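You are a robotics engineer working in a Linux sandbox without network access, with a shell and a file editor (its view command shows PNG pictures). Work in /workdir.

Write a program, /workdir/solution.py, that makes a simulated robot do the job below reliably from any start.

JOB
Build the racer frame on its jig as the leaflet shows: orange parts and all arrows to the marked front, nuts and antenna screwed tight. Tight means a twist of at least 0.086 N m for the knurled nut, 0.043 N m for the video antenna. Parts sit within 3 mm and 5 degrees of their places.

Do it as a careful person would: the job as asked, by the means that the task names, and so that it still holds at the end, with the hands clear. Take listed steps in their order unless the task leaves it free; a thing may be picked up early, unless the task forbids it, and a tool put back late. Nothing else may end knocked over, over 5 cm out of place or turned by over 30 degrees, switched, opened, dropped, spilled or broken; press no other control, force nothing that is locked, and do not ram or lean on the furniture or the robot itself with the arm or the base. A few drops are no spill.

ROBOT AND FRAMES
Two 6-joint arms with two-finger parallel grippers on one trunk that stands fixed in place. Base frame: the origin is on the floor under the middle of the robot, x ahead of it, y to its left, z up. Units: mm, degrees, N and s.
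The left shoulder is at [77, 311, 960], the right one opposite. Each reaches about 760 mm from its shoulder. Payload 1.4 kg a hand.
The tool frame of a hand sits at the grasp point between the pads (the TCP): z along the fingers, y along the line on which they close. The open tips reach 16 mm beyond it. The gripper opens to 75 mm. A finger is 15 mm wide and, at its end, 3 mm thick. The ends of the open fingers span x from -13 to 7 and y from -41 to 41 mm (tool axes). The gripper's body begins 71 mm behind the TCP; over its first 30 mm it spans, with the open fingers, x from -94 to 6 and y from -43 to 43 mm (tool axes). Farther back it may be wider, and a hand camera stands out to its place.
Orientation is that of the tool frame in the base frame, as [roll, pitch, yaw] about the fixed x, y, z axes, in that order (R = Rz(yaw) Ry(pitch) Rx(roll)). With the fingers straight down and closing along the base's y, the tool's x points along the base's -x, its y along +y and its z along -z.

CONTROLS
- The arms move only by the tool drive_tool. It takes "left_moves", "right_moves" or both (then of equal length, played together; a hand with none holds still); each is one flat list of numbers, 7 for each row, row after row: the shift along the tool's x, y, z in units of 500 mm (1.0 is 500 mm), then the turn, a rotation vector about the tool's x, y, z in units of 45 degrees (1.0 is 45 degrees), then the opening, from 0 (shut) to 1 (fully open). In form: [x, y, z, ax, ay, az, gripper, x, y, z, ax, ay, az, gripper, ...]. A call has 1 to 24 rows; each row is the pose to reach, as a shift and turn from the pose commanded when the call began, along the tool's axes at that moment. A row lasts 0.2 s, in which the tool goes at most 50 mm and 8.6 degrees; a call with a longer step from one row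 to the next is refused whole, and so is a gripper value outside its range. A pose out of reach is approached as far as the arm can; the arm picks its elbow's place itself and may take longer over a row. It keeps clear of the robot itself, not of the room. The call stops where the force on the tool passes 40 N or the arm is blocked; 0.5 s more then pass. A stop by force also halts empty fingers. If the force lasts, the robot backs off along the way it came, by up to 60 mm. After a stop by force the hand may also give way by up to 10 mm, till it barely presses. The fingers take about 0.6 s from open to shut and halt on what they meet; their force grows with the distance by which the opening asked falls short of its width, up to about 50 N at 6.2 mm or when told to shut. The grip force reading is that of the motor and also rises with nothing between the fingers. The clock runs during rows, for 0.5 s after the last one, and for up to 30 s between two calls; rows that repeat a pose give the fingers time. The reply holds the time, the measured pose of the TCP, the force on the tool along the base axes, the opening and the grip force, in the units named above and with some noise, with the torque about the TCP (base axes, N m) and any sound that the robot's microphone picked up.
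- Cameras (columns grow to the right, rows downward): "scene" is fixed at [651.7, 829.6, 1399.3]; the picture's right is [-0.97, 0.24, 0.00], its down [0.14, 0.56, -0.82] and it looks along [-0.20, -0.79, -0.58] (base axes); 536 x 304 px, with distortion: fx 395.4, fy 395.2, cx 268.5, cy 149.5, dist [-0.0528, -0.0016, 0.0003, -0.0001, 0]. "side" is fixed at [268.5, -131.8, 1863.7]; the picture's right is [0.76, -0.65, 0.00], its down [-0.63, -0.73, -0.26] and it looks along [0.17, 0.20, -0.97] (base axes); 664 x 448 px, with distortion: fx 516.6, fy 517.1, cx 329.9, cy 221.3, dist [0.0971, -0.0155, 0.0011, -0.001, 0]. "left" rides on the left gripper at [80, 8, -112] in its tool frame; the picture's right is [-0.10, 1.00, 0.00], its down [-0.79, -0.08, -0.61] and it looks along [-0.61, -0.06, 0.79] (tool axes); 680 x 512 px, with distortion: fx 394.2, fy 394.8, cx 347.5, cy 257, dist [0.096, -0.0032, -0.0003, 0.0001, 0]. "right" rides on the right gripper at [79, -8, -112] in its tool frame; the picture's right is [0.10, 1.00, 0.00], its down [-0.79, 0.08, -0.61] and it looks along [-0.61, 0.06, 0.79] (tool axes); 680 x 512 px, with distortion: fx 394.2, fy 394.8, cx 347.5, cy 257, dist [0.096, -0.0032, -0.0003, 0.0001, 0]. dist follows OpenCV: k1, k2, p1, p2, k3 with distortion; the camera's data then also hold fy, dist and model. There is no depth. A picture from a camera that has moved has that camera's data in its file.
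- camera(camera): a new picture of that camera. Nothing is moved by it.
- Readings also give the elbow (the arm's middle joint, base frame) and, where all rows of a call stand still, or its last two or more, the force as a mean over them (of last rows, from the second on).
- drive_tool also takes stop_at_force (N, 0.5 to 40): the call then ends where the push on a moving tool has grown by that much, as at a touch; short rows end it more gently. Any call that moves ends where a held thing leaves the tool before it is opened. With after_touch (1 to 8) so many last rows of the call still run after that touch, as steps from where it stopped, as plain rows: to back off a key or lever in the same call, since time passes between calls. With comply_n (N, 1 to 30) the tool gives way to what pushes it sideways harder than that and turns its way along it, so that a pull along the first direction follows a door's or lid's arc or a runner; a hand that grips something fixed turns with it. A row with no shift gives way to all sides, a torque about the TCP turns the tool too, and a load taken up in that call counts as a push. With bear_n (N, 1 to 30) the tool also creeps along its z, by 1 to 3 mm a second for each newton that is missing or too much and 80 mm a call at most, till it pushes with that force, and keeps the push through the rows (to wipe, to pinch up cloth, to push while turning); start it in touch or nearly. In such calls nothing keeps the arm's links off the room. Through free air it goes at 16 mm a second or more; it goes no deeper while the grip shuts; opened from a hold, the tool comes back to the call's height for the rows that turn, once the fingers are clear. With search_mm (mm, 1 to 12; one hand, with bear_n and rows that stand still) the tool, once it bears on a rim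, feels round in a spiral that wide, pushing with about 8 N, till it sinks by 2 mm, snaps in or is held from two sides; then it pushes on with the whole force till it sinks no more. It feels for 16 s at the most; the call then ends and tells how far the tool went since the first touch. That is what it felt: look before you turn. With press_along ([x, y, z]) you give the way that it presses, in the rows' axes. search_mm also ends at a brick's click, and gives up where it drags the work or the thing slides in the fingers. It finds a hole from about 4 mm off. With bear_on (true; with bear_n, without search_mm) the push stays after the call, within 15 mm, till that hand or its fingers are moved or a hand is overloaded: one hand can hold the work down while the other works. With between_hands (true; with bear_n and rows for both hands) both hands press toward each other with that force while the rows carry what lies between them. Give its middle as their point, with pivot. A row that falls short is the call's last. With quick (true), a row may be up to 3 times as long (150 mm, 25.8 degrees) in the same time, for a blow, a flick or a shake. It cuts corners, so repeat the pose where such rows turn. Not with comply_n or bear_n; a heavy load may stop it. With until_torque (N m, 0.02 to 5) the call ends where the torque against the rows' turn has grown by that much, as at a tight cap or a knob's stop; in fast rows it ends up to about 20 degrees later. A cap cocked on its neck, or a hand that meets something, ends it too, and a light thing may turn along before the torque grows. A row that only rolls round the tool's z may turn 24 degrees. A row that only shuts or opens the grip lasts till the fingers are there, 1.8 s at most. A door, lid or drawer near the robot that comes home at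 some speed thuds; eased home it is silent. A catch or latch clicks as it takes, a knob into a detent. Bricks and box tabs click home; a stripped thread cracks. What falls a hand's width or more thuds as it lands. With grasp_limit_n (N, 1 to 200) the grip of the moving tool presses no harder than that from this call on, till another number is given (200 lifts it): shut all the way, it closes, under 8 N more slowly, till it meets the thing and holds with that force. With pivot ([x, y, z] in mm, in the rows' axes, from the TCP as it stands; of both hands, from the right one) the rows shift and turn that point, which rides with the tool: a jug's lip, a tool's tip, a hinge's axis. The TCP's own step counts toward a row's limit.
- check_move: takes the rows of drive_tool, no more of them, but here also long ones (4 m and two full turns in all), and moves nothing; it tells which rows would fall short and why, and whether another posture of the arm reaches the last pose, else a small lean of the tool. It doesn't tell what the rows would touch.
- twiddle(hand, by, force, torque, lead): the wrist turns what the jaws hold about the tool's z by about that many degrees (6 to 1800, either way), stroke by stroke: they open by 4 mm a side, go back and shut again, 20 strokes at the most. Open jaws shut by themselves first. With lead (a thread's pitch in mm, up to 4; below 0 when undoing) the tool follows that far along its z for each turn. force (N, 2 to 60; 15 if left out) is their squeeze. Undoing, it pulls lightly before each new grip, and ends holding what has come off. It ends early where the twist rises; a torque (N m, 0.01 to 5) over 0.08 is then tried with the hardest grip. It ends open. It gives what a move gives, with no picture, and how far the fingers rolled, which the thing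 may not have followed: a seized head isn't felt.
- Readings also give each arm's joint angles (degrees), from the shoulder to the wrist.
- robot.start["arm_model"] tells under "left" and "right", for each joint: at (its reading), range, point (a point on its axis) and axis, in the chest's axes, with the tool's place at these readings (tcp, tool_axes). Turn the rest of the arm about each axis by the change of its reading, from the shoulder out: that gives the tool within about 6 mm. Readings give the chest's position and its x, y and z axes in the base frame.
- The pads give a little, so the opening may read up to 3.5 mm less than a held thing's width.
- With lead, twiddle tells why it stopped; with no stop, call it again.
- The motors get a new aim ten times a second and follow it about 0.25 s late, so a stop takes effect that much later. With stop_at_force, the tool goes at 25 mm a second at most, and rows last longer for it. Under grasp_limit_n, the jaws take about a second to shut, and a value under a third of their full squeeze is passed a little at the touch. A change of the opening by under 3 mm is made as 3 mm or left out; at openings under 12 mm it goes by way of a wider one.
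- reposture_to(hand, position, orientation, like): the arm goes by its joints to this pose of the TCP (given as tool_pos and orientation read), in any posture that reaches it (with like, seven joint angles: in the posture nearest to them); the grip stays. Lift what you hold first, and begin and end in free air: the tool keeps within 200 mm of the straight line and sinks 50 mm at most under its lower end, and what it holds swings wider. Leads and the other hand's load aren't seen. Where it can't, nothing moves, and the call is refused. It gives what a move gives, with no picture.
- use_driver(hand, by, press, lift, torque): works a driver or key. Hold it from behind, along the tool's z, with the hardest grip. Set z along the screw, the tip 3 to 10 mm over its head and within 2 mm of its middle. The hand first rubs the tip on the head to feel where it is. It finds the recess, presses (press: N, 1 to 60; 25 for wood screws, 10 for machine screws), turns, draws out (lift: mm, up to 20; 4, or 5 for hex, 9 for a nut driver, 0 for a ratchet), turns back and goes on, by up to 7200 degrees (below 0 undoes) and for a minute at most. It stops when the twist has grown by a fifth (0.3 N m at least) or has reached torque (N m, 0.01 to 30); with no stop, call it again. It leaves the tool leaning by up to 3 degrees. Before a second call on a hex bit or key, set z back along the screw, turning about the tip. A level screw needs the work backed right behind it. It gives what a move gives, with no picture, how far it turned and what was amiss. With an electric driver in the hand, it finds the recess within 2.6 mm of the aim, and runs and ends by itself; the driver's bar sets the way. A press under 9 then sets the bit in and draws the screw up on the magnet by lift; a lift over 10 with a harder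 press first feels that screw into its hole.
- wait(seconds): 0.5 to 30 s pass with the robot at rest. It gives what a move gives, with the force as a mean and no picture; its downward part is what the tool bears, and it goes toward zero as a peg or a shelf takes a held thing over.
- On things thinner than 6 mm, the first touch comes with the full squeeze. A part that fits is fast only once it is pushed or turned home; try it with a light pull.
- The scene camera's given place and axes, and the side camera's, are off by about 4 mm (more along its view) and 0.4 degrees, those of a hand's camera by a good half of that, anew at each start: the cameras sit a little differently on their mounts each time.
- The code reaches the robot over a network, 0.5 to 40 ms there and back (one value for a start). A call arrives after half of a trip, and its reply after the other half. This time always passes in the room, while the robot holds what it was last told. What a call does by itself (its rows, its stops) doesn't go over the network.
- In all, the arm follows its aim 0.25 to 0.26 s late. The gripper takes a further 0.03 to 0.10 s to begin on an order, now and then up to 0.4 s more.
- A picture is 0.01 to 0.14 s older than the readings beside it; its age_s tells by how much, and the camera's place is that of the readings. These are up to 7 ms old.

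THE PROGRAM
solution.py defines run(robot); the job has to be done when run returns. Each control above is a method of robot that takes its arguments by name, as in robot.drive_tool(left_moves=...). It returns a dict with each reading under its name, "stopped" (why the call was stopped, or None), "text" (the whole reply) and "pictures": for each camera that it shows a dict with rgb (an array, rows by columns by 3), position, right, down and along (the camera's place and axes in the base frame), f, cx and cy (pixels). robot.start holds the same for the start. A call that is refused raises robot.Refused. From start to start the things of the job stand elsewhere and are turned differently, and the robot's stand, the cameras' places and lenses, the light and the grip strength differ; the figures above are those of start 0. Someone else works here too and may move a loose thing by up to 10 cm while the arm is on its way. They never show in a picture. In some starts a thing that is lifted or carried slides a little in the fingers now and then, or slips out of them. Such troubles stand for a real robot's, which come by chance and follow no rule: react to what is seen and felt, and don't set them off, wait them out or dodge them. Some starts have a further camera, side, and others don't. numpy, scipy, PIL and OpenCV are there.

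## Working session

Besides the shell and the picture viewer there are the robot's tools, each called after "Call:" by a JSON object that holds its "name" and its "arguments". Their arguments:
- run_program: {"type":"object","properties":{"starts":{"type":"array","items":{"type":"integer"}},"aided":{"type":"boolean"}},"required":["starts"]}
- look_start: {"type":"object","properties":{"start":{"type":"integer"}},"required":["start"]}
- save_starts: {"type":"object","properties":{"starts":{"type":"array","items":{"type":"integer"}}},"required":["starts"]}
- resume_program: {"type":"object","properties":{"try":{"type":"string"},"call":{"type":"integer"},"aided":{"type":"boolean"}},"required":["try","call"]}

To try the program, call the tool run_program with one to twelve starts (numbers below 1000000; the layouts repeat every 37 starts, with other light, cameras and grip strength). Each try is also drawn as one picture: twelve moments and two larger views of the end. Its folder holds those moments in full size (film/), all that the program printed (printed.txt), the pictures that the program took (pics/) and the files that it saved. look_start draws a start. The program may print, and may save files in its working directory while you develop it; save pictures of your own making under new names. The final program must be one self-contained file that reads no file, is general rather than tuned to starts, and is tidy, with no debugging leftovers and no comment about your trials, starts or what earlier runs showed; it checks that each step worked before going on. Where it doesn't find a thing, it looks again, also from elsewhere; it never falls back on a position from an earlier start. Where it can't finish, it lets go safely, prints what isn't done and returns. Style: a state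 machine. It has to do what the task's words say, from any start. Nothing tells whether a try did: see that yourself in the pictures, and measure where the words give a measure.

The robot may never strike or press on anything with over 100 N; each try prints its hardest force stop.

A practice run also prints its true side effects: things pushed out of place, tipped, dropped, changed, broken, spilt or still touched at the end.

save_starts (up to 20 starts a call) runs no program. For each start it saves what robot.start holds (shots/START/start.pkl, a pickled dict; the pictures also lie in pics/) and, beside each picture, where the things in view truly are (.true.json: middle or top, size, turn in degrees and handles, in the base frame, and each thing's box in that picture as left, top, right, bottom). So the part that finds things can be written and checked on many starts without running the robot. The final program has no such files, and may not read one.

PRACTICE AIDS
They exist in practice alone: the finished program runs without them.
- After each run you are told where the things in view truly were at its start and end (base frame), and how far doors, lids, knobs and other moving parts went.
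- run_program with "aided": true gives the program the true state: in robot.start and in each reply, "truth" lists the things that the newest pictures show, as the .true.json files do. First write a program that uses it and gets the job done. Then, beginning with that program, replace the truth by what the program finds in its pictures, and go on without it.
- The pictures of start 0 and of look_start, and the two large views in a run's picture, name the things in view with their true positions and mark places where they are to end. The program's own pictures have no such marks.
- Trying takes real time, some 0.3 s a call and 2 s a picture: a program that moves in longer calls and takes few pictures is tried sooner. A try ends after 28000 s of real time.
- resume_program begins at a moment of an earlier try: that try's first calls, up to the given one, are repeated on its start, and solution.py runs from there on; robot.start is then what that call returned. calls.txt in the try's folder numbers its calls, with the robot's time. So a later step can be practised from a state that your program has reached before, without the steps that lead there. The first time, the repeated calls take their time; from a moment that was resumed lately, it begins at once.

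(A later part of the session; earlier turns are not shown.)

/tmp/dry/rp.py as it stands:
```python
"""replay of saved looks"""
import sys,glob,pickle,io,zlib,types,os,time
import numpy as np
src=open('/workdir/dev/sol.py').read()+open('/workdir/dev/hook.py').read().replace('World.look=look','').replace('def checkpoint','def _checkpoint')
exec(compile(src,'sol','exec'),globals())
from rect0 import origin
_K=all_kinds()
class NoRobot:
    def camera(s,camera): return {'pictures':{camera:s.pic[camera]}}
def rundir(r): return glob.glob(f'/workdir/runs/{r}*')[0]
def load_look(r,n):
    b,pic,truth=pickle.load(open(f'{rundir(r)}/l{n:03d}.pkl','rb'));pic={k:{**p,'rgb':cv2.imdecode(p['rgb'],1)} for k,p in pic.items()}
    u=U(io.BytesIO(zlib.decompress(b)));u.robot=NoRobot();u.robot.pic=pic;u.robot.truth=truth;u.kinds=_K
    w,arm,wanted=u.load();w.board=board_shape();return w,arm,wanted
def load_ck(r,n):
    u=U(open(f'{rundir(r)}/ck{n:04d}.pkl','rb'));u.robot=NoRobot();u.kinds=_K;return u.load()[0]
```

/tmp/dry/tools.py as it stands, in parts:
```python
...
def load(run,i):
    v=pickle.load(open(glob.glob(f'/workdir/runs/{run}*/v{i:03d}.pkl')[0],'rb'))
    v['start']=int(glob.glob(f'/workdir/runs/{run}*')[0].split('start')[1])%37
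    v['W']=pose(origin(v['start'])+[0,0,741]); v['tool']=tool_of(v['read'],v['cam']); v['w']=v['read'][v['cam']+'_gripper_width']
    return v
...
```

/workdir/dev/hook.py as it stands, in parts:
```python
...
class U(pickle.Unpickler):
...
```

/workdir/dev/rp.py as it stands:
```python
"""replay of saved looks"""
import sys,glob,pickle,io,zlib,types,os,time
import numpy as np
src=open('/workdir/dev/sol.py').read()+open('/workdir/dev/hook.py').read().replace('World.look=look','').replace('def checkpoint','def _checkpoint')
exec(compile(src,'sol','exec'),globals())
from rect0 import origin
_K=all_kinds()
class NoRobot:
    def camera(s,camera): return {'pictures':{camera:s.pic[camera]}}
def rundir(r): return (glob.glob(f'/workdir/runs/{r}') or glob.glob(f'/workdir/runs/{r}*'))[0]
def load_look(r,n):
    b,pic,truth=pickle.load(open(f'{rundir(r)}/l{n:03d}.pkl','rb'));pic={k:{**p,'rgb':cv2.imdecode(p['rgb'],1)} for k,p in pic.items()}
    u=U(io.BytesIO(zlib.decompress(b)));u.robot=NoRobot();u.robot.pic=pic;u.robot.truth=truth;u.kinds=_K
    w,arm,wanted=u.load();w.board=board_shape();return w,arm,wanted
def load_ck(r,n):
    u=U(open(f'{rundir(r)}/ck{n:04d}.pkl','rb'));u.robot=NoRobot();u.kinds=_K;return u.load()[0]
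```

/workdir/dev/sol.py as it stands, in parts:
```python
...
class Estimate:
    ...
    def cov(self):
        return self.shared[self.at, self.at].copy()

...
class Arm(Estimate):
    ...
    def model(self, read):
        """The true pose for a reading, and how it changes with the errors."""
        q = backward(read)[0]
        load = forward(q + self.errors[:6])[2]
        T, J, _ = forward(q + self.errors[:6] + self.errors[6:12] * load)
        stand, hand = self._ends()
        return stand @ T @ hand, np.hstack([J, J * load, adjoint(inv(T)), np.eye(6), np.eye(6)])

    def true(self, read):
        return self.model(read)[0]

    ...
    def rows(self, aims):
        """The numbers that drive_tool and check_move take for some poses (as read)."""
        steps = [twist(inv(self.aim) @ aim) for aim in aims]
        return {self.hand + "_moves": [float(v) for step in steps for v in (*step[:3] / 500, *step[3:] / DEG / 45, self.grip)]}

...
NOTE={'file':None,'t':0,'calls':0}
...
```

```bash
cd /workdir; grep -n "SEATED\|PLAN\|TROUBLE\|  height\|NOTE screwed" runs/028_start144/log.txt | sed 's/TRUE.*arms/arms/' | cut -c1-190 | awk '/knurled/{f=1} f' | head -90
```

```text
1050:[526 616] PLAN knurled nut cost 3.6 left G[-6.5  0.  17.6] y-106t41 open 28 > y15t42 seat rel 4.3
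1079:[546 642] PLAN knurled nut cost 2.2 left G[ 1.6  5.5 19.2] held > y15t41 seat rel 4.3
1123:[568 674] SEATED knurled nut [ 0.19 -0.27  3.81 -0.2   0.1   0.12] frame [-0.51  0.16  0.11  0.01 -0.15 -0.07] 0.91
1130:[570 678]   height 4.14 left 2065 [-0.56  0.8   0.02  0.09  0.15  0.02] frame [-0.11 -0.51  0.12  0.2  -0.11 -0.18] 0.69 0.88 arms 0 0 1 0
1134:[572 681]   height 3.82 left 2065 [-0.09 -0.04 -0.29  0.13  0.01  1.22] frame [-0.13 -0.52  0.1   0.16 -0.1  -0.16] 0.65 0.94 arms 0 0 1 0
1141:[577 690] TROUBLE the fingers lost the knurled nut
1150:[581 693] SEATED knurled nut [   0.08   -0.2     3.6     0.14   -0.04 -118.2 ] frame [ 0.09 -1.06  1.03  0.35  0.25 -0.01] 0.89
1157:[583 696]   height 3.78 left 2065 [ 0.02  0.45 -0.33  0.06  0.21 -1.16] frame [ 0.24 -1.3   0.84  0.27  0.25 -0.13] 0.67 0.90 arms -1 -1 0 2
1160:[585 699]   height 3.81 left 2065 [-0.19 -0.16 -0.3   0.06  0.01  0.86] frame [ 0.38 -1.36  0.81  0.22  0.24 -0.19] 0.69 0.95 arms -1 -1 0 1
1202:[619 754]   height 2.76 left 1585 [-0.02 -0.13 -0.4   0.08  0.06 -0.81] frame [ 0.39 -1.46  0.67  0.19  0.25 -0.12] 0.69 0.89 arms -1 -1 0 1
1228:[637 794]   height 1.70 left 1105 [-0.01  0.08 -0.5  -0.04  0.03 -0.74] frame [ 0.32 -1.48  0.59  0.19  0.25 -0.06] 0.64 0.97 arms -1 -3 -1 2
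1253:[652 830]   height -7.98 left 625 [-6.36  5.15 -9.22  1.59  1.95 -0.15] frame [ 0.33 -1.5   0.61  0.19  0.26 -0.06] 0.18 0.91 arms 0 -3 -2 3
1254:[652 830] TROUBLE the frame is not seen in its jig
1267:[657 840]   height 1.08 left 625 [-0.02  0.21 -0.16  0.04  0.2   0.48] frame [ 1.21 -1.59  0.77  0.06  0.34 -0.18] 0.64 0.90 arms 0 -3 -2 3
1270:[659 843]   height 1.03 left 625 [-0.09  0.14 -0.21 -0.01 -0.02 -0.12] frame [ 1.29 -1.55  0.59 -0.02  0.18 -0.25] 0.58 0.95 arms 0 -3 -2 3
1305:[686 890]   height 0.07 left 175 [-0.1   0.56 -0.28  0.04  0.1  -0.48] frame [ 1.21 -1.5   0.68 -0.03  0.2  -0.25] 0.57 0.96 arms 0 -3 -3 3
1311:[689 898]   height -0.11 left 100 [-0.07  0.46 -0.31  0.08  0.05  0.31] frame [ 1.17 -1.57  0.66 -0.04  0.2  -0.21] 0.59 0.86 arms 0 -3 -3 3
1318:[692 907]   height -0.27 left 25 [-0.08  0.41 -0.32  0.11  0.08  0.1 ] frame [ 1.13 -1.57  0.65 -0.02  0.19 -0.18] 0.57 0.92 arms 0 -2 -2 3
1325:[695 915]   height -0.18 left 0 [-0.06  0.37 -0.18  0.04  0.07 -0.37] frame [ 1.1  -1.56  0.66 -0.02  0.21 -0.15] 0.60 0.84 arms 0 -2 -2 3
1333:[698 918]   height -0.24 left 0 [-0.11  0.63 -0.24  0.01  0.06 -0.55] frame [ 1.09 -1.52  0.67 -0.03  0.22 -0.11] 0.57 0.88 arms 0 -2 -2 3
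1341:[701 922]   height -0.15 left 0 [-0.03 -0.34 -0.15  0.16  0.03  1.12] frame [ 1.15 -1.52  0.63 -0.06  0.2  -0.08] 0.53 0.90 arms 0 -2 -2 3
1349:[704 925]   height -0.20 left 0 [-0.07  0.55 -0.2   0.1   0.06  0.18] frame [ 1.1  -1.49  0.64 -0.05  0.21 -0.04] 0.60 0.85 arms 0 -2 -2 3
1353:[705 925]   height -0.19 left 0 [-0.09  0.51 -0.19  0.09  0.08 -0.29] frame [ 1.08 -1.48  0.64 -0.04  0.22 -0.01] 0.60 0.85 arms 0 -2 -2 3
1354:[706 927] NOTE screwed True -0.19 2211.73
1358:[706 927] PLAN knurled nut cost 3.5 right G[-5.3  0.  18.2] y57t37 open 28 > y75t36 seat rel 4.3
1381:[720 952] PLAN knurled nut cost 2.1 right G[-2.9 -5.  17.3] held > y75t37 seat rel 4.3
1450:[755 992] SEATED knurled nut [-0.16  0.35  3.78 -0.17  0.03  0.09] frame [ 0.32 -0.3   0.12 -0.12  0.05 -0.07] 0.93
1457:[757 995]   height 4.07 left 2060 [-0.34  0.09 -0.03 -0.06 -0.01 -0.21] frame [ 0.69 -0.31  0.07 -0.15  0.11 -0.23] 0.59 0.95 arms 0 -2 -2 3
1460:[759 998]   height 3.91 left 2060 [ 0.16 -0.36 -0.19 -0.11 -0.15  0.85] frame [ 0.84 -0.15  0.12 -0.21 -0.06 -0.13] 0.59 0.89 arms 0 -2 -2 3
1487:[779 1037]   height 3.10 left 1635 [ 0.48 -0.18 -0.16 -0.01  0.03  0.84] frame [ 0.9  -0.17  0.21 -0.21 -0.12 -0.11] 0.63 0.86 arms 0 -3 -3 3
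1497:[786 1050] TROUBLE the fingers lost the knurled nut
1509:[791 1056]   height 2.78 left 1550 [ 0.09 -0.05 -0.31 -0.05 -0.07  0.53] frame [ 0.86  0.26  0.01  0.07  0.22 -0.13] 0.54 0.93 arms 0 -3 -3 3
1512:[793 1059]   height 2.77 left 1550 [ 0.21 -0.11 -0.31 -0.09 -0.13  0.12] frame [ 0.87  0.11 -0.09 -0.04  0.09 -0.14] 0.62 0.89 arms 0 -3 -3 3
1520:[797 1071] TROUBLE the fingers lost the knurled nut
1532:[802 1077]   height 2.42 left 1470 [ 0.2  -0.12 -0.5  -0.06 -0.05  0.18] frame [ 0.93  0.25 -0.18  0.17  0.1  -0.21] 0.51 0.93 arms -1 -3 -3 2
1535:[804 1080]   height 2.46 left 1470 [ 0.19 -0.14 -0.46 -0.09 -0.   -0.3 ] frame [ 0.87  0.11 -0.19 -0.03 -0.01 -0.26] 0.61 0.86 arms -1 -3 -3 2
1557:[818 1116]   height 1.60 left 990 [ 0.14 -0.15 -0.37 -0.06  0.01 -0.82] frame [ 0.77  0.05 -0.17 -0.12 -0.03 -0.23] 0.63 0.90 arms -1 -3 -3 3
1578:[831 1149]   height 0.41 left 510 [ 0.22 -0.23 -0.6  -0.1   0.    0.09] frame [ 0.7   0.01 -0.19 -0.16 -0.05 -0.21] 0.62 0.86 arms -1 -3 -3 2
1599:[844 1184]   height -0.15 left 70 [ 0.23 -0.17 -0.29 -0.09 -0.01 -0.35] frame [ 0.65  0.   -0.15 -0.18 -0.05 -0.18] 0.63 0.81 arms -1 -3 -3 2
1610:[850 1193]   height -0.05 left 43.27 [ 0.14 -0.12 -0.14 -0.1   0.02 -0.1 ] frame [ 0.63  0.02 -0.12 -0.18 -0.07 -0.16] 0.62 0.82 arms 0 -3 -3 2
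1622:[857 1202]   height -0.04 left 15.01 [-0.02 -0.04 -0.07 -0.08  0.08 -0.36] frame [ 0.57  0.04 -0.11 -0.21 -0.1  -0.13] 0.63 0.83 arms 0 -2 -2 3
1630:[860 1208]   height -0.49 left 0 [ 0.47 -0.27 -0.49 -0.07  0.04 -0.87] frame [ 0.54  0.02 -0.12 -0.2  -0.09 -0.1 ] 0.61 0.72 arms 0 -2 -2 3
1638:[863 1212]   height -0.44 left 0 [ 0.29 -0.2  -0.44 -0.05  0.02 -0.53] frame [ 0.53  0.   -0.11 -0.22 -0.09 -0.1 ] 0.62 0.81 arms -1 -3 -3 2
1647:[867 1216]   height -0.36 left 0 [ 0.15 -0.15 -0.36 -0.05  0.03 -0.42] frame [ 0.52  0.02 -0.09 -0.22 -0.08 -0.11] 0.60 0.80 arms -1 -3 -3 2
1651:[868 1216]   height -0.38 left 0 [ 0.03 -0.12 -0.38 -0.08 -0.02 -0.13] frame [ 0.51  0.03 -0.09 -0.22 -0.08 -0.12] 0.61 0.83 arms -1 -3 -3 2
1652:[869 1219] NOTE screwed True -0.38 2181.29
1656:[869 1219] PLAN knurled nut cost 2.3 left G[-4.1  0.  18.6] y15t30 open 28 > y-0t30 seat rel 4.3
1675:[880 1232] PLAN knurled nut cost 1.6 left G[-4.3 -1.2 16.5] held > y-0t30 seat rel 4.3
1728:[906 1269] SEATED knurled nut [-0.23  0.16  3.99 -0.04  0.22 -0.03] frame [ 0.22 -0.1   0.13  0.11 -0.02 -0.38] 0.94
1735:[908 1274]   height 4.29 left 2065 [ 0.07  0.59  0.18  0.11 -0.02 -0.28] frame [ 0.23 -0.48  0.11  0.36  0.05 -0.24] 0.63 0.91 arms 0 -2 -3 3
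1739:[910 1277]   height 3.57 left 2065 [-0.37 -0.03 -0.54  0.05  0.   -0.64] frame [ 0.25 -0.45  0.12  0.35  0.12 -0.29] 0.64 0.93 arms 0 -2 -2 3
1746:[915 1288] TROUBLE the fingers lost the knurled nut
1755:[919 1290] SEATED knurled nut [-0.06  0.01  3.54 -0.01 -0.19 14.88] frame [ 0.99 -1.02  0.88  0.71  0.14 -0.28] 0.90
1762:[921 1293]   height 3.72 left 2065 [ 0.    0.19 -0.39  0.15 -0.02 -0.78] frame [ 1.   -1.04  0.76  0.63  0.12 -0.26] 0.66 0.89 arms 0 -2 -2 3
1765:[923 1296]   height 3.30 left 2065 [-0.52 -0.02 -0.81  0.04 -0.03  0.92] frame [ 0.89 -1.18  0.37  0.5   0.23 -0.33] 0.60 0.95 arms 0 -3 -3 2
1791:[941 1336]   height 2.01 left 1540 [-0.33  0.24 -1.06  0.06 -0.06 -0.61] frame [ 0.84 -1.15  0.38  0.47  0.26 -0.25] 0.62 0.96 arms 0 -2 -2 3
1817:[959 1374]   height 1.44 left 1015 [-0.18 -0.07 -0.58  0.02 -0.01  0.69] frame [ 0.81 -1.17  0.37  0.39  0.27 -0.19] 0.64 0.93 arms 0 -2 -2 3
1836:[973 1405] TROUBLE the fingers lost the knurled nut
1855:[978 1411]   height -0.18 left 700 [ 0.48  0.8  -1.58 -0.02 -0.01  0.16] frame [ 0.56 -1.53  0.61  0.22  0.26 -0.29] 0.22 0.42 arms -2 -3 -3 2
1856:[978 1411] TROUBLE the frame is not seen in its jig
1871:[983 1419]   height 1.31 left 700 [-0.38  0.04 -0.09  0.12  0.03  0.4 ] frame [ 1.17 -1.45  0.45  0.09  0.31 -0.08] 0.67 0.92 arms -2 -3 -3 2
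1875:[985 1423]   height 0.92 left 700 [-0.21 -0.07 -0.47  0.03  0.03  0.57] frame [ 1.15 -1.35  0.49  0.07  0.35 -0.03] 0.67 0.91 arms -2 -3 -3 2
1909:[1012 1472]   height 0.05 left 260 [-0.13  0.11 -0.47 -0.05 -0.02  1.37] frame [ 1.1  -1.33  0.55  0.07  0.38  0.05] 0.67 0.94 arms 0 -2 -2 3
1928:[1025 1491]   height -0.17 left 149.28 [-0.1   0.14 -0.47 -0.08 -0.02  1.46] frame [ 1.04 -1.3   0.61  0.05  0.36  0.14] 0.68 0.97 arms 0 -2 -2 3
1941:[1033 1507]   height -2.84 left 49.28 [-6.92 -4.77 -2.94  0.3   1.5  -2.86] frame [ 1.07 -1.27  0.71  0.05  0.35  0.14] 0.24 0.92 arms 4 2 2 7
1942:[1033 1507] TROUBLE the frame is not seen in its jig
1958:[1039 1519]   height 1.29 left 49.28 [ 0.49  1.19  1.2   0.18 -0.09  2.66] frame [-3.51 -3.79  1.33 -0.45  0.53  2.03] 0.66 0.90 arms 3 1 1 6
1961:[1041 1522]   height -0.87 left 49.28 [ 0.7   0.73 -0.97  0.01 -0.07 -0.49] frame [-3.76 -3.73  1.33  0.13 -0.2   2.74] 0.69 0.94 arms 3 1 1 6
1970:[1045 1532]   height 0.72 left 0.13 [-0.83  3.02  0.72 -0.14 -0.08 -0.35] frame [-4.22 -3.28  0.5   0.69  0.07  2.26] 0.46 0.93 arms -1 -2 -3 2
1978:[1048 1535]   height 0.78 left 0 [-0.33  1.53  0.78 -0.06 -0.06 -0.57] frame [-4.38 -3.    0.5   0.85  0.09  1.85] 0.54 0.91 arms 0 -2 -2 3
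1986:[1051 1539]   height -0.08 left 0 [-0.11  0.71 -0.08 -0.06 -0.05  0.94] frame [-4.72 -2.79  0.67  0.9   0.3   1.64] 0.66 0.95 arms 0 -1 -2 3
1990:[1052 1539]   height 0.13 left 0 [-0.02  0.44  0.13  0.01  0.   -0.65] frame [-4.9  -2.84  0.68  0.82  0.34  1.56] 0.63 0.95 arms 0 -1 -2 3
1991:[1053 1542] NOTE screwed True 0.13 2162.97
2008:[1056 1551] PLAN knurled nut cost 1.6 right G[-2.9  0.  18.8] y-15t24 open 28 > y60t24 seat rel 4.3
2028:[1067 1565] PLAN knurled nut cost 1.6 right G[-4.4  1.3 16.8] held > y60t23 seat rel 4.3
2133:[1121 1621] SEATED knurled nut [-0.06  0.32  4.38  0.04  0.23  0.08] frame [-8.87 -0.38  0.53  0.08  0.25  0.14] 0.92
2140:[1123 1624]   height 4.50 left 2060 [-0.15  0.01  0.39 -0.06  0.1   0.33] frame [-8.77 -0.45  0.48  0.15  0.3   0.15] 0.73 0.93 arms 0 -2 -2 3
2143:[1125 1627]   height 4.05 left 2060 [ 0.16 -0.29 -0.05 -0.03 -0.02  0.42] frame [-8.99 -0.17  0.7   0.12  0.4   0.1 ] 0.62 0.87 arms 0 -2 -2 3
2162:[1139 1657]   height 3.16 left 1610 [ 0.06 -0.19 -0.05 -0.07  0.05 -0.82] frame [-9.05 -0.04  0.77  0.12  0.45  0.08] 0.60 0.91 arms 0 -2 -2 3
2180:[1152 1686]   height 2.09 left 1160 [ 0.04 -0.2  -0.22 -0.08  0.06  0.16] frame [-9.08 -0.02  0.76  0.11  0.46  0.07] 0.62 0.90 arms 0 -2 -2 3
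2195:[1162 1711]   height 1.50 left 710 [ 0.29  0.06  0.08 -0.08  0.01 -1.37] frame [-9.   -0.02  0.79  0.1   0.47  0.05] 0.61 0.87 arms 0 -2 -2 3
2207:[1169 1734]   height 0.22 left 260 [ 0.16 -0.11 -0.29 -0.06 -0.    1.31] frame [-8.87 -0.04  0.77  0.09  0.46  0.02] 0.60 0.84 arms 0 -2 -2 3
2222:[1180 1754]   height -0.02 left 50 [ 0.11 -0.09 -0.11 -0.11  0.02  0.17] frame [-8.82 -0.04  0.75  0.05  0.47  0.02] 0.60 0.89 arms 0 -2 -2 3
2232:[1186 1765]   height 0.02 left 0 [ 0.24 -0.01  0.02 -0.06 -0.05  1.25] frame [-8.78 -0.01  0.74  0.03  0.47  0.  ] 0.61 0.91 arms 0 -2 -2 3
2244:[1193 1777]   height -0.04 left 0 [ 0.17 -0.06 -0.04 -0.1   0.    0.81] frame [-8.81  0.05  0.75  0.01  0.47  0.02] 0.61 0.93 arms 0 -1 -2 3
2254:[1198 1784]   height -0.07 left 0 [ 0.11 -0.07 -0.07 -0.11  0.02  0.79] frame [-8.78  0.08  0.76  0.    0.48 -0.01] 0.61 0.93 arms -1 -2 -2 3
2266:[1205 1792]   height -0.10 left 0 [-0.03 -0.17 -0.1  -0.05 -0.06 -0.17] frame [-8.81  0.12  0.75 -0.    0.49 -0.02] 0.60 0.86 arms 0 -2 -2 3
2270:[1206 1792]   height -0.19 left 0 [-0.09 -0.2  -0.19 -0.05 -0.05  0.73] frame [-8.83  0.14  0.74 -0.01  0.5  -0.02] 0.60 0.87 arms 0 -2 -2 3
2271:[1207 1794] NOTE screwed True -0.19 2302.85
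2275:[1207 1794] PLAN video antenna cost 14.0 right G[-12.2   0.   44.5] y-81t16 open 23.6 > y-75t15 @-127,-224
```

```bash
cd /workdir; f(){ awk -v a=$2 -v b=$3 '{c=substr($1,2)+0} c>=a&&c<=b' runs/028_start$1/log.txt | grep -v "film\|\] look\|REPLY\|TRUTH" | sed 's/TRUE.*arms/arms/' | cut -c1-175; echo; }; f 144 568 577; f 144 906 915; f 144 968 973; f 144 1025 1033;  f 144 779 797
```

```text
[568 674]   astray left 0.34 0.66 [ 5.12 -9.98 -3.3  -0.24 -0.08  0.34]
[568 674] SEATED knurled nut [ 0.19 -0.27  3.81 -0.2   0.1   0.12] frame [-0.51  0.16  0.11  0.01 -0.15 -0.07] 0.91
[568 674] STATE screw wall 1648 cpu 146
[568 674] NOTE sweep left y20t36 20 -60
[568 674]   route left to [24.87 32.46 91.84] spare 0.00 height 106.84 rows 9
[569 678]   off [-0.3   0.5  -0.09] [ 0.3  -0.02 -0.22] worst 0.58 trim [-0.44  0.45 -4.64  0.32  0.31 -0.03] F [-3.5  1.2 -0.1]
[570 678]   height 4.14 left 2065 [-0.56  0.8   0.02  0.09  0.15  0.02] frame [-0.11 -0.51  0.12  0.2  -0.11 -0.18] 0.69 0.88 arms 0 0 1 0
[572 681]   astray left 0.23 0.54 [-12.44  -3.45  -8.22   1.51  -1.28  -1.09]
[572 681]   height 3.82 left 2065 [-0.09 -0.04 -0.29  0.13  0.01  1.22] frame [-0.13 -0.52  0.1   0.16 -0.1  -0.16] 0.65 0.94 arms 0 0 1 0
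[573 684]   off [ 5.95  1.29 20.7 ] [-0.12 -1.98  0.32] worst 6.09 trim [-0.56  2.31 -3.22  0.06  0.23  0.24] F [-2.3  1.9  5.1]
[574 685]   off [ 5.8   0.76 20.16] [ 0.01 -2.15  0.29] worst 5.84 trim [ -4.48   1.45 -16.     0.14   1.42   0.05] F [-1.4  1.7  7.7]
[575 686]   off [ 6.72 -0.06 20.38] [ 0.02 -1.93  0.43] worst 6.72 trim [ -8.     0.98 -16.     0.14   2.72  -0.12] F [0.  0.1 6.4]
[576 687]   off [ 6.72 -0.06 20.38] [ 0.02 -1.93  0.43] worst 6.72 trim [ -8.     1.09 -16.     0.14   2.98  -0.37] F [ 1.2 -0.1  7.7]
[577 690]   off [ 0.38 -4.48 17.31] [-1.39 -0.72  0.2 ] worst 4.49 trim [-0.56  2.31 -3.22  0.06  0.23  0.24] F [-2.5  1.5  4.7]
[577 690]   stroke open 0.00 37.30 T [-0.01 -0.03 -0.02] F [-2.5  1.5  4.7] turned 80 
[577 690] TROUBLE the fingers lost the knurled nut
[577 690] STATE recover wall 1700 cpu 148

[906 1269]   astray left 0.40 0.59 [ 2.71 -6.99 -0.72  0.07 -0.09 -0.02]
[906 1269] SEATED knurled nut [-0.23  0.16  3.99 -0.04  0.22 -0.03] frame [ 0.22 -0.1   0.13  0.11 -0.02 -0.38] 0.94
[906 1269] STATE screw wall 3793 cpu 195
[906 1269] NOTE sweep left y35t24 35 -80
[906 1269]   route left to [-28.    30.12  92.42] spare 0.00 height 107.42 rows 9
[907 1274]   off [-1.64  3.11 -6.53] [0.1  0.58 0.19] worst 3.52 trim [-2.53  1.27 -5.04 -0.01  0.42  0.18] F [-3.5  1.2 -0.6]
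[908 1274]   height 4.29 left 2065 [ 0.07  0.59  0.18  0.11 -0.02 -0.28] frame [ 0.23 -0.48  0.11  0.36  0.05 -0.24] 0.63 0.91 arms 0 -2 -3 3
[910 1277]   astray left 0.27 0.54 [-4.99 -3.96 -8.82  1.57 -0.47 -0.56]
[910 1277]   height 3.57 left 2065 [-0.37 -0.03 -0.54  0.05  0.   -0.64] frame [ 0.25 -0.45  0.12  0.35  0.12 -0.29] 0.64 0.93 arms 0 -2 -2 3
[911 1280]   off [ 2.4   1.53 11.14] [-0.1  -0.49  0.19] worst 2.85 trim [-1.96  0.68  2.56 -0.2   0.03  0.27] F [ 1.6 -0.4  4.7]
[912 1281]   off [ 6.74 -1.47 18.53] [-1.08 -2.97  0.34] worst 6.90 trim [-3.62 -0.37 -5.25 -0.13  0.34  0.16] F [-4.4  2.4  3.9]
[913 1282]   off [ 6.33 -1.27 17.56] [-0.42 -2.09  0.13] worst 6.46 trim [ -7.89   0.51 -16.     0.51   2.12  -0.05] F [ 0.8 -0.3 10.5]
[914 1283]   off [-2.45  4.85  1.09] [1.38 1.01 0.17] worst 5.43 trim [ -8.     1.37 -16.     0.77   2.98  -0.12] F [ 0.6 -0.4  6.2]
[915 1288]   off [ 1.45 -0.62 14.6 ] [-0.98 -1.03  0.34] worst 1.57 trim [-1.96  0.68  2.56 -0.2   0.03  0.27] F [-0.3  0.1  3.3]
[915 1288]   stroke open 3.50 30.80 T [-0.02  0.05 -0.01] F [-0.3  0.1  3.3] turned 115 
[915 1288] TROUBLE the fingers lost the knurled nut
[915 1288] STATE recover wall 3886 cpu 197

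[968 1397]   off [-12.7   -0.12   0.57] [ 0.46  2.6  -1.08] worst 12.70 trim [-1.59  2.   -6.22  0.54  0.38  0.43] F [-1.4 -0.2  3. ]
[969 1398]   off [-11.83  -0.61   0.34] [ 0.44  2.6  -0.98] worst 11.85 trim [ 3.21  2.1  -6.49  0.37 -0.65  0.86] F [-3.2 -0.3  3.5]
[970 1399]   off [-12.01  -0.57   0.34] [ 0.49  1.89 -0.79] worst 12.03 trim [ 8.    2.62 -6.49  0.13 -2.19  1.43] F [-3.7 -0.9  5.5]
[971 1400]   off [-12.6   -0.45   0.15] [ 0.07  1.01 -0.4 ] worst 12.61 trim [ 8.    3.13 -6.49 -0.15 -2.98  1.9 ] F [-5.9  0.6  4.7]
[972 1401]   off [-12.6   -0.34   0.25] [ 0.07  1.01 -0.4 ] worst 12.60 trim [ 8.    3.48 -6.49 -0.18 -2.98  2.14] F [-5.1  0.7  3.6]
[973 1405]   off [-14.7    7.46  -3.1 ] [1.83 3.63 1.55] worst 16.48 trim [ 3.21  2.1  -6.49  0.37 -0.65  0.86] F [-3.   1.2  5.2]
[973 1405]   stroke open 0.00 39.70 T [-0.04 -0.01 -0.01] F [-3.   1.2  5.2] turned 105 
[973 1405] TROUBLE the fingers lost the knurled nut
[973 1405] STATE recover wall 4315 cpu 204

[1025 1491]   astray left 0.34 0.56 [ 3.39  3.71  0.09 -0.24  0.15 -0.06]
[1025 1491]   height -0.17 left 149.28 [-0.1   0.14 -0.47 -0.08 -0.02  1.46] frame [ 1.04 -1.3   0.61  0.05  0.36  0.14] 0.68 0.97 arms 0 -2 -2 3
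[1025 1491] NOTE tighten True after 0.72 arms 0 -2 -2 3
[1027 1500]   off [-3.91  8.75 -2.35] [1.73 0.81 1.18] worst 9.58 trim [-0.54 -3.44  6.33 -0.71 -0.5  -0.23] F [-1.5  2.3 -3.2]
[1027 1500]   stroke open 12.90 33.60 T [0.04 0.03 0.02] F [-1.5  2.3 -3.2] turned 100 
[1028 1503]   off [-13.12   3.19   1.02] [-0.09  0.46  0.  ] worst 13.50 trim [-0.54 -3.44  6.33 -0.71 -0.5  -0.23] F [ 2.6 -1.3  0.1]
[1029 1504]   off [-10.4    3.33  -3.76] [-0.19  0.28  0.13] worst 10.92 trim [ 0.94 -2.52  5.02 -0.66 -0.68 -0.23] F [ 2.4 -1.6  0.1]
[1030 1505]   off [-1.81 -0.59 14.38] [-1.59 -2.15  0.08] worst 1.91 trim [ 1.7  -1.08  6.11 -0.54 -0.84 -0.31] F [ 2.2 -0.6  0.4]
[1031 1506]   off [-5.39  2.68 -1.13] [-0.5  -0.88 -0.18] worst 6.02 trim [-2.95  2.74 -5.43  0.42  0.46 -0.35] F [ 2.  -1.6 -0.2]
[1032 1507]   off [-6.84  4.11 -2.97] [-0.33 -0.65 -0.07] worst 7.98 trim [-4.56  4.01 -5.8   0.73  1.   -0.24] F [-2.5  1.8 -0.7]
[1033 1507]   camera not placed left
[1033 1507]   jumped knurled nut 0.35 0.92 [-9.95 -5.79 -0.75  0.07  1.08 -3.7 ]
[1033 1507]   height -2.84 left 49.28 [-6.92 -4.77 -2.94  0.3   1.5  -2.86] frame [ 1.07 -1.27  0.71  0.05  0.35  0.14] 0.24 0.92 arms 4 2 2 7
[1033 1507] TROUBLE the frame is not seen in its jig
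[1033 1507] STATE recover wall 4592 cpu 215

[779 1037]   height 3.10 left 1635 [ 0.48 -0.18 -0.16 -0.01  0.03  0.84] frame [ 0.9  -0.17  0.21 -0.21 -0.12 -0.11] 0.63 0.86 arms 0 -3 -3 3
[780 1040]   off [0.75 4.22 0.67] [ 1.   -0.22  0.47] worst 4.29 trim [ 2.99 -2.82 -2.1  -0.13  0.15 -0.11] F [-0.1  0.2 -0.5]
[780 1040]   stroke open 12.90 27.00 T [0.05 0.05 0.04] F [-0.1  0.2 -0.5] turned 85 
[781 1043]   off [1.91 1.7  2.21] [ 0.11 -0.48 -0.18] worst 2.56 trim [ 2.99 -2.82 -2.1  -0.13  0.15 -0.11] F [0.9 0.8 0. ]
[782 1044]   off [-0.8  -0.65 -3.57] [-0.09  0.48  0.25] worst 1.03 trim [ 2.26 -3.5  -2.99 -0.18  0.34 -0.04] F [0.6 0.1 1.1]
[783 1045]   off [1.51 0.65 2.84] [ 0.14 -0.11  0.23] worst 1.65 trim [ 2.7  -3.08 -0.51 -0.12  0.06 -0.19] F [-0.6 -1.9  0.4]
[784 1046]   off [-1.5  -0.95 -4.02] [-0.04  0.36 -0.1 ] worst 1.78 trim [ 1.62 -3.52 -2.5  -0.21  0.14 -0.33] F [ 2.7  1.1 -0.3]
[785 1047]   off [1.38 0.5  4.62] [ 0.34 -0.45 -0.14] worst 1.47 trim [ 2.58 -2.87  0.29 -0.19 -0.07 -0.27] F [-1.  -0.8 -0.1]
[786 1050]   off [4.21 0.9  4.26] [ 0.84 -0.57  0.44] worst 4.31 trim [ 2.26 -3.5  -2.99 -0.18  0.34 -0.04] F [3.1 1.5 0.6]
[786 1050]   stroke open 0.00 39.00 T [0.   0.02 0.02] F [3.1 1.5 0.6] turned 85 
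[786 1050] TROUBLE the fingers lost the knurled nut
[786 1050] STATE recover wall 3148 cpu 173
[789 1054] STATE choose wall 3153 cpu 173
[789 1054] STATE screw wall 3153 cpu 173
[789 1054] NOTE sweep right y70t30 70 -10
[789 1054]   route right to [ 25.65 -27.35  90.86] spare 0.00 height 118.81 rows 5
[790 1056]   off [ 0.35 -2.14  0.55] [ 0.15  0.59 -0.07] worst 2.16 trim [ 2.26 -3.5  -2.99 -0.18  0.34 -0.04] F [-0.5 -0.8 -1.5]
[791 1056]   height 2.78 left 1550 [ 0.09 -0.05 -0.31 -0.05 -0.07  0.53] frame [ 0.86  0.26  0.01  0.07  0.22 -0.13] 0.54 0.93 arms 0 -3 -3 3
[793 1059]   height 2.77 left 1550 [ 0.21 -0.11 -0.31 -0.09 -0.13  0.12] frame [ 0.87  0.11 -0.09 -0.04  0.09 -0.14] 0.62 0.89 arms 0 -3 -3 3
[794 1061]   off [0.31 0.7  0.86] [-0.04  0.08  0.11] worst 0.77 trim [ 2.87 -2.84 -2.39 -0.21  0.11  0.08] F [ 0.2 -0.6  0.3]
[795 1064]   off [0.75 0.95 0.78] [ 0.51 -0.04  0.75] worst 1.21 trim [ 2.87 -2.84 -2.39 -0.21  0.11  0.08] F [-3.3 -0.5 -0.7]
[795 1064]   stroke open 13.70 27.90 T [-0.02  0.06  0.  ] F [-3.3 -0.5 -0.7] turned 80 
[796 1067]   off [0.96 0.49 1.97] [ 0.19 -0.18  0.2 ] worst 1.08 trim [ 2.87 -2.84 -2.39 -0.21  0.11  0.08] F [-4.6 -1.7  0.5]
[797 1071] stopped right stopped in row 10 (right hand): the held thing left the tool; the commanded pose is now the measured one [-10.43   5.42  -6.46  -0.02  -0.03   0.01]
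[797 1071]   stroke open 0.00 44.20 T [-0.01  0.01 -0.01] F [0.7 0.4 0.7] turned 80.11 stopped in row 10 (right hand): the held thing left the tool; the commanded pose is now 
[797 1071] TROUBLE the fingers lost the knurled nut
[797 1071] STATE recover wall 3190 cpu 175
```

```bash
cd /workdir; awk '{c=substr($1,2)+0} c>=556&&c<=586' runs/028_start144/log.txt | grep  "film\|\] look\|astray" | cut -c1-250; grep -c astray runs/028_start*/log.txt; grep "mount " runs/028_start144/log.txt | grep -v "tail\|STATE" | head; grep "astray" runs/028_start144/log.txt | cut -c1-120
```

```text
[557 660] look left board 0.75 95 moved [ 0.02 -0.06 -0.01 -0.04  0.02 -0.  ] botto:0.72/0.0/101 blue :0.62/0.8/363 blue :0.80/0.9/361 arm c:0.27/1.0/39 top p:0.72/1.0/405 tail :0.76/0.6/134 knurl:0.94/0.9/104
[557 660]   film 211
[557 660] look right board 0.76 340 moved [-0.09  0.05  0.18  0.01  0.01 -0.01] botto:0.68/0.2/304 orang:0.73/1.0/266 orang:0.87/0.6/93 blue :0.56/1.0/240 blue :0.77/0.9/247 arm c:0.81/0.3/163 top p:0.74/1.0/514 speed:0.58/0.2/226 fligh:0.64/0.3/237 
[557 660]   film 212
[560 661] look left board 0.73 89 moved [ 0.16 -0.14  0.04  0.    0.03  0.01] botto:0.72/0.0/73 blue :0.66/0.9/347 blue :0.71/0.9/345 arm c:0.11/0.2/34 top p:0.71/1.0/488 speed:0.44/0.0/97 camer:0.64/0.9/41 tail :0.76/0.6/129 knurl:0.98/0.9/104
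[560 661]   film 213
[560 661] look right board 0.76 296 moved [-0.09  0.03  0.11  0.   -0.   -0.01] botto:0.66/0.0/284 orang:0.75/1.0/267 orang:0.85/0.6/90 blue :0.55/1.0/238 blue :0.73/0.9/247 arm c:0.82/0.3/165 top p:0.75/1.0/509 speed:0.59/0.2/225 fligh:0.62/0.3/238 
[560 661]   film 214
[563 662] look left board 0.77 86 moved [ 0.01  0.15 -0.06 -0.01  0.01  0.01] botto:0.78/0.0/71 blue :0.62/1.0/347 blue :0.72/0.9/343 arm c:0.24/0.1/35 top p:0.69/1.0/484 speed:0.51/0.0/100 camer:0.56/1.0/49 tail :0.75/0.5/129 knurl:0.89/1.0/104
[563 662]   film 215
[563 662] look right board 0.75 288 moved [-0.05  0.05  0.04  0.01 -0.03  0.01] botto:0.65/0.0/283 orang:0.71/1.0/265 orang:0.86/0.6/90 blue :0.55/0.9/238 blue :0.76/0.9/247 arm c:0.79/0.4/167 top p:0.74/0.9/504 speed:0.59/0.2/222 fligh:0.64/0.3/238 
[563 662]   film 216
[568 674]   astray left 0.34 0.66 [ 5.12 -9.98 -3.3  -0.24 -0.08  0.34]
[568 674] look left board 0.72 329 moved [-5.17 10.04  3.46  0.31  0.1  -0.29] botto:0.77/0.2/258 orang:0.80/0.8/150 orang:0.66/0.9/135 blue :0.72/0.7/125 blue :0.67/0.9/249 arm c:0.85/0.1/149 top p:0.83/0.9/422 speed:0.52/0.2/314 fligh:0.69/0.3/316 
[568 674]   film 217
[570 678] look left board 0.65 340 moved [-1.76 -2.1   0.18  0.04 -0.01  0.01] botto:0.68/0.0/232 orang:0.90/0.3/52 orang:0.72/1.0/159 blue :0.71/0.9/154 blue :0.65/1.0/339 arm c:0.80/0.2/156 top p:0.78/0.9/436 speed:0.50/0.1/257 fligh:0.63/0.2/247 c
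[570 678]   film 218
[572 681]   astray left 0.23 0.54 [-12.44  -3.45  -8.22   1.51  -1.28  -1.09]
[572 681] look left board 0.67 97 moved [12.25  3.76  7.7  -1.5   1.51  1.18] botto:0.73/0.0/33 blue :0.51/0.6/339 blue :0.73/0.9/350 arm c:0.77/1.0/22 top p:0.70/1.0/225 tail :0.62/0.3/159 knurl:0.94/0.7/140
[572 681]   film 219
[580 693] look left board 0.65 412 moved [-3.51  0.52 -1.42  0.14 -0.61 -0.38] botto:0.64/0.0/187 orang:0.50/0.7/17 orang:0.69/1.0/249 blue :0.71/0.9/211 blue :0.61/1.0/244 arm c:0.76/0.3/106 top p:0.81/0.9/450 speed:0.48/0.1/212 fligh:0.64/0.3/188 c
[580 693]   film 220
[581 693] look left board 0.58 414 moved [-0.   -0.02 -0.03 -0.   -0.01  0.01] botto:0.60/0.0/187 orang:0.51/0.6/17 orang:0.69/1.0/250 blue :0.75/0.9/211 blue :0.60/1.0/240 arm c:0.80/0.3/105 top p:0.78/0.9/450 speed:0.51/0.1/213 fligh:0.65/0.3/188 c
[581 693]   film 221
[583 696] look left board 0.56 357 moved [ 0.11  1.94  0.41 -0.08 -0.01 -0.12] botto:0.57/0.0/260 orang:0.49/0.4/62 orang:0.72/1.0/193 blue :0.69/0.9/139 blue :0.67/1.0/304 arm c:0.80/0.2/156 top p:0.79/0.9/442 speed:0.50/0.1/257 fligh:0.64/0.3/247 c
[583 696]   film 222
[585 699] look left board 0.31 103 moved [-0.43 -0.71  0.56  0.06 -0.04 -0.04] botto:0.68/0.0/93 blue :0.59/0.6/362 blue :0.76/0.8/369 arm c:0.52/0.2/46 top p:0.78/1.0/299 tail :0.61/0.3/156 knurl:0.95/0.7/140
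[585 699]   film 223
runs/028_start122/log.txt:0
runs/028_start125/log.txt:0
runs/028_start129/log.txt:0
runs/028_start130/log.txt:0
runs/028_start133/log.txt:0
runs/028_start134/log.txt:4
runs/028_start136/log.txt:0
runs/028_start139/log.txt:0
runs/028_start141/log.txt:0
runs/028_start143/log.txt:0
runs/028_start144/log.txt:13
runs/028_start146/log.txt:0
[3 10] mount right 0.91 [ 1.    1.36  1.67 -0.    0.   -0.  ]
[9 31] mount left 0.92 [-0.16 -2.78  5.5  -0.    0.    0.  ]
[696 917]   REPLY drive_tool stopped in row 4 (left hand): the torque grew by the amount asked; the commanded pose is now the measured one
[696 917] stopped left stopped in row 4 (left hand): the torque grew by the amount asked; the commanded pose is now the measured one [ 1.98 -1.08  0.19 -0.79  0.01 -1.03]
[696 917]   stroke open 13.70 36.60 T [ 0.01 -0.03  0.02] F [ 0.1 -0.4 -1. ] turned 0.41 stopped in row 4 (left hand): the torque grew by the amount asked; the commanded pose is now the measured one
[699 921]   REPLY drive_tool stopped in row 4 (left hand): the torque grew by the amount asked; the commanded pose is now the measured one
[699 921] stopped left stopped in row 4 (left hand): the torque grew by the amount asked; the commanded pose is now the measured one [ 0.93 -0.38 -1.27 -0.79  0.   -1.03]
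[699 921]   stroke open 13.70 35.10 T [ 0.08  0.   -0.05] F [-0.9  0.4 -0.3] turned 0.34 stopped in row 4 (left hand): the torque grew by the amount asked; the commanded pose is now the measured one
[702 924]   REPLY drive_tool stopped in row 4 (left hand): the torque grew by the amount asked; the commanded pose is now the measured one
[702 924] stopped left stopped in row 4 (left hand): the torque grew by the amount asked; the commanded pose is now the measured one [ 1.29 -0.2  -1.23 -0.78  0.   -1.02]
[365 456]   astray left 0.30 0.73 [-6.73  3.42 -5.4  -0.95 -1.02  0.85]
[369 460]   astray left 0.25 0.75 [ 8.81 -5.36  4.05  1.01  1.06 -0.89]
[568 674]   astray left 0.34 0.66 [ 5.12 -9.98 -3.3  -0.24 -0.08  0.34]
[572 681]   astray left 0.23 0.54 [-12.44  -3.45  -8.22   1.51  -1.28  -1.09]
[906 1269]   astray left 0.40 0.59 [ 2.71 -6.99 -0.72  0.07 -0.09 -0.02]
[910 1277]   astray left 0.27 0.54 [-4.99 -3.96 -8.82  1.57 -0.47 -0.56]
[941 1336]   astray left 0.37 0.53 [ 3.69  2.52  1.45 -0.41  0.31  0.04]
[959 1374]   astray left 0.23 0.51 [-6.88 -5.07 -4.52  0.95 -0.36 -0.43]
[981 1415]   astray left 0.30 0.51 [-0.78 -6.83 -5.2  -1.06 -1.13 -1.08]
[983 1419]   astray left 0.26 0.52 [ 9.01 -7.52  3.22  0.85  0.63 -0.88]
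[985 1423]   astray left 0.37 0.58 [ 1.13  3.76 -8.79 -0.32  0.56 -1.58]
[1012 1472]   astray left 0.22 0.53 [ 5.47  9.18  5.54 -0.24  0.17  1.26]
[1025 1491]   astray left 0.34 0.56 [ 3.39  3.71  0.09 -0.24  0.15 -0.06]
```

```bash
cd /workdir/dev; grep -c astray ../runs/02[4-7]_start*/log.txt | tr '\n' ' ' | sed 's/..\/runs\///g; s/\/log.txt//g'; ls *.py | tr '\n' ' '; cat > km0.py <<'EOF'
from rp import *
NOTE['print']=0
out={}
for d in sorted(glob.glob('/workdir/runs/02[78]_start*')):
    r=os.path.basename(d);fs=sorted(glob.glob(d+'/l[0-9]*.pkl'),key=lambda f:int(os.path.basename(f)[1:-4]));prev=None;rows=[]
    for f in fs[:330]:
        b,pic,truth=pickle.load(open(f,'rb'));u=U(io.BytesIO(zlib.decompress(b)));u.robot=NoRobot();u.kinds=_K
        w,arms,wanted=u.load()
        if prev:
            for hand,read,before,n,held in prev:
                a=[x for x in w.arms if x.hand==hand][0]
                T,J=a.model(read);rows.append(dict(hand=hand,read=read,T=T,before=before,n=n,cov=J@a.cov@J.T,stand=a.stand,held=held,aim=prevaim[hand]))
        prev=[(a.hand,a.read,a.true(a.read),int(os.path.basename(f)[1:-4]),a.held.kind.name if a.held else None) for a in arms];prevaim={a.hand:a.aim for a in arms}
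    out[r]=rows;print(r,len(rows),flush=True)
pickle.dump(out,open('km.pkl','wb'))
EOF
time timeout 560 python3 km0.py | tr '\n' ' '
```

```text
024_start0:0 024_start10:0 024_start11:0 024_start16:0 024_start2:0 024_start3:0 024_start31:0 024_start34:0 026_start37:2 026_start38:0 026_start40:5 026_start42:4 026_start43:0 026_start47:1 026_start53:0 026_start54:0 026_start58:0 026_start66:0 026_start68:2 026_start71:0 027_start100:0 027_start101:0 027_start76:0 027_start78:0 027_start81:1 027_start82:0 027_start83:0 027_start86:11 027_start87:0 027_start89:0 027_start94:0 027_start98:1 an_dip.py an_end.py an_glide.py an_glide2.py an_glide3.py an_j.py an_j2.py an_sl.py an_st.py an_tot.py an_z.py ba.py base0.py build.py dry.py e28.py e28b.py e28c.py ed.py eng.py fake.py fr.py fr2.py hook.py hy.py kin0.py lib0.py m.py mk_find.py mk_find2.py mont.py note.py rect0.py rp.py sol.py summ.py t1.py t10.py t11.py t2.py t20.py t21.py t22.py t23.py t24.py t25.py t26.py t27.py t28.py t3.py t30.py t31.py t32.py t33.py t34.py t35.py t4.py t40.py t41.py t42.py t5.py t50.py t51.py t52.py t6.py t60.py t61.py t62.py t63.py t64.py t65.py t7.py t8.py t9.py tools.py tr.py x_body.py x_cal.py x_ctl.py x_ctl2.py x_glide.py x_nut.py x_nut2.py x_p.py x_reach.py x_why.py Traceback (most recent call last):
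  File "/workdir/dev/km0.py", line 7, in <module>
    b,pic,truth=pickle.load(open(f,'rb'));u=U(io.BytesIO(zlib.decompress(b)));u.robot=NoRobot();u.kinds=_K
                                                                                                        ^^
NameError: name '_K' is not defined. Did you mean: 'TK'?

real	0m2.708s
user	0m2.542s
sys	0m0.096s
```

```bash
cd /workdir/dev; sed -i 's/^NOTE\[.print.\]=0/import rp;_K=rp._K;NOTE["print"]=0/' km0.py; time timeout 560 python3 km0.py | tr '\n' ' '; cat kin0.py | head -50
```

```text
027_start100 471 027_start101 273 027_start76 452 027_start78 445 027_start81 449 027_start82 441 027_start83 440 027_start86 415 027_start87 416 027_start89 410 027_start94 437 027_start98 415 028_start122 405 028_start125 384 028_start129 414 028_start130 377 028_start133 392 028_start134 365 028_start136 418 028_start139 397 028_start141 351 028_start143 362 028_start144 411 028_start146 367 import numpy as np,pickle
from base0 import *
class Kin:
    def __init__(s,start,h):
        m=start['arm_model'][h]; idx=[0,1,3,4,5,6]
        s.idx=idx
        s.at=np.array(m['at'])[idx]; s.rng=np.array(m['range'])[idx]
        C=np.array(start['chest axes']).T; c=np.array(start['chest position'])
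        s.pt=np.array(m['point'])[idx]@C.T+c; s.ax=np.array(m['axis'])[idx]@C.T
        s.ax/=np.linalg.norm(s.ax,axis=1)[:,None]
        s.tcp=C@np.array(m['tcp'])+c; s.R=Rot.from_matrix(C@np.array(m['tool_axes']).T).as_matrix()
    def fk(s,q,full=False):
        R=np.eye(3);t=np.zeros(3);P=[];A=[]
        for i in range(6):
            P.append(R@s.pt[i]+t);A.append(R@s.ax[i])
            Ri=cv2.Rodrigues(s.ax[i]*np.radians(q[i]-s.at[i]))[0]
            t=t+R@(s.pt[i]-Ri@s.pt[i]);R=R@Ri
        if full: return R@s.tcp+t,R@s.R,np.array(P),np.array(A)
        return R@s.tcp+t,R@s.R
    def ik(s,p,R,q0=None,it=60,margin=0):
        q=s.at.copy() if q0 is None else np.array(q0,float)
        for k in range(it):
            pp,RR,P,A=s.fk(q,True)
            e=np.r_[p-pp,200*cv2.Rodrigues(R@RR.T)[0].ravel()]
            if np.linalg.norm(e)<0.05: break
            J=np.vstack([np.cross(A,pp-P).T,200*A.T])
            dq=np.degrees(np.linalg.solve(J.T@J+20*np.eye(6),J.T@e))
            dq*=min(1,20/np.abs(dq).max())
            q=np.clip(q+dq,s.rng[:,0]+margin,s.rng[:,1]-margin)
        return q,np.linalg.norm(e)
if __name__=='__main__':
    for n in range(37):
        st=pickle.load(open(f'shots/{n}/start.pkl','rb'))
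        print(n,st['left_tool_pos'],st['right_tool_pos'],end=' | ' if n%2==0 else '\n')
    print()
    st=pickle.load(open('shots/0/start.pkl','rb'))
    K=Kin(st,'right')
    for z in (770,850):
      for tilt in (0,10,20,30,40,50,60):
        ok=[]
        for r in range(100,800,5):
            q,e=K.ik(np.array([60+r,-300,z]),Ry(-tilt)@DOWN,margin=2)
            if e<1: ok.append(r);qq=q
        print(z,tilt,min(ok),max(ok),qq)
real	1m29.518s
user	1m11.075s
sys	0m6.771s
```

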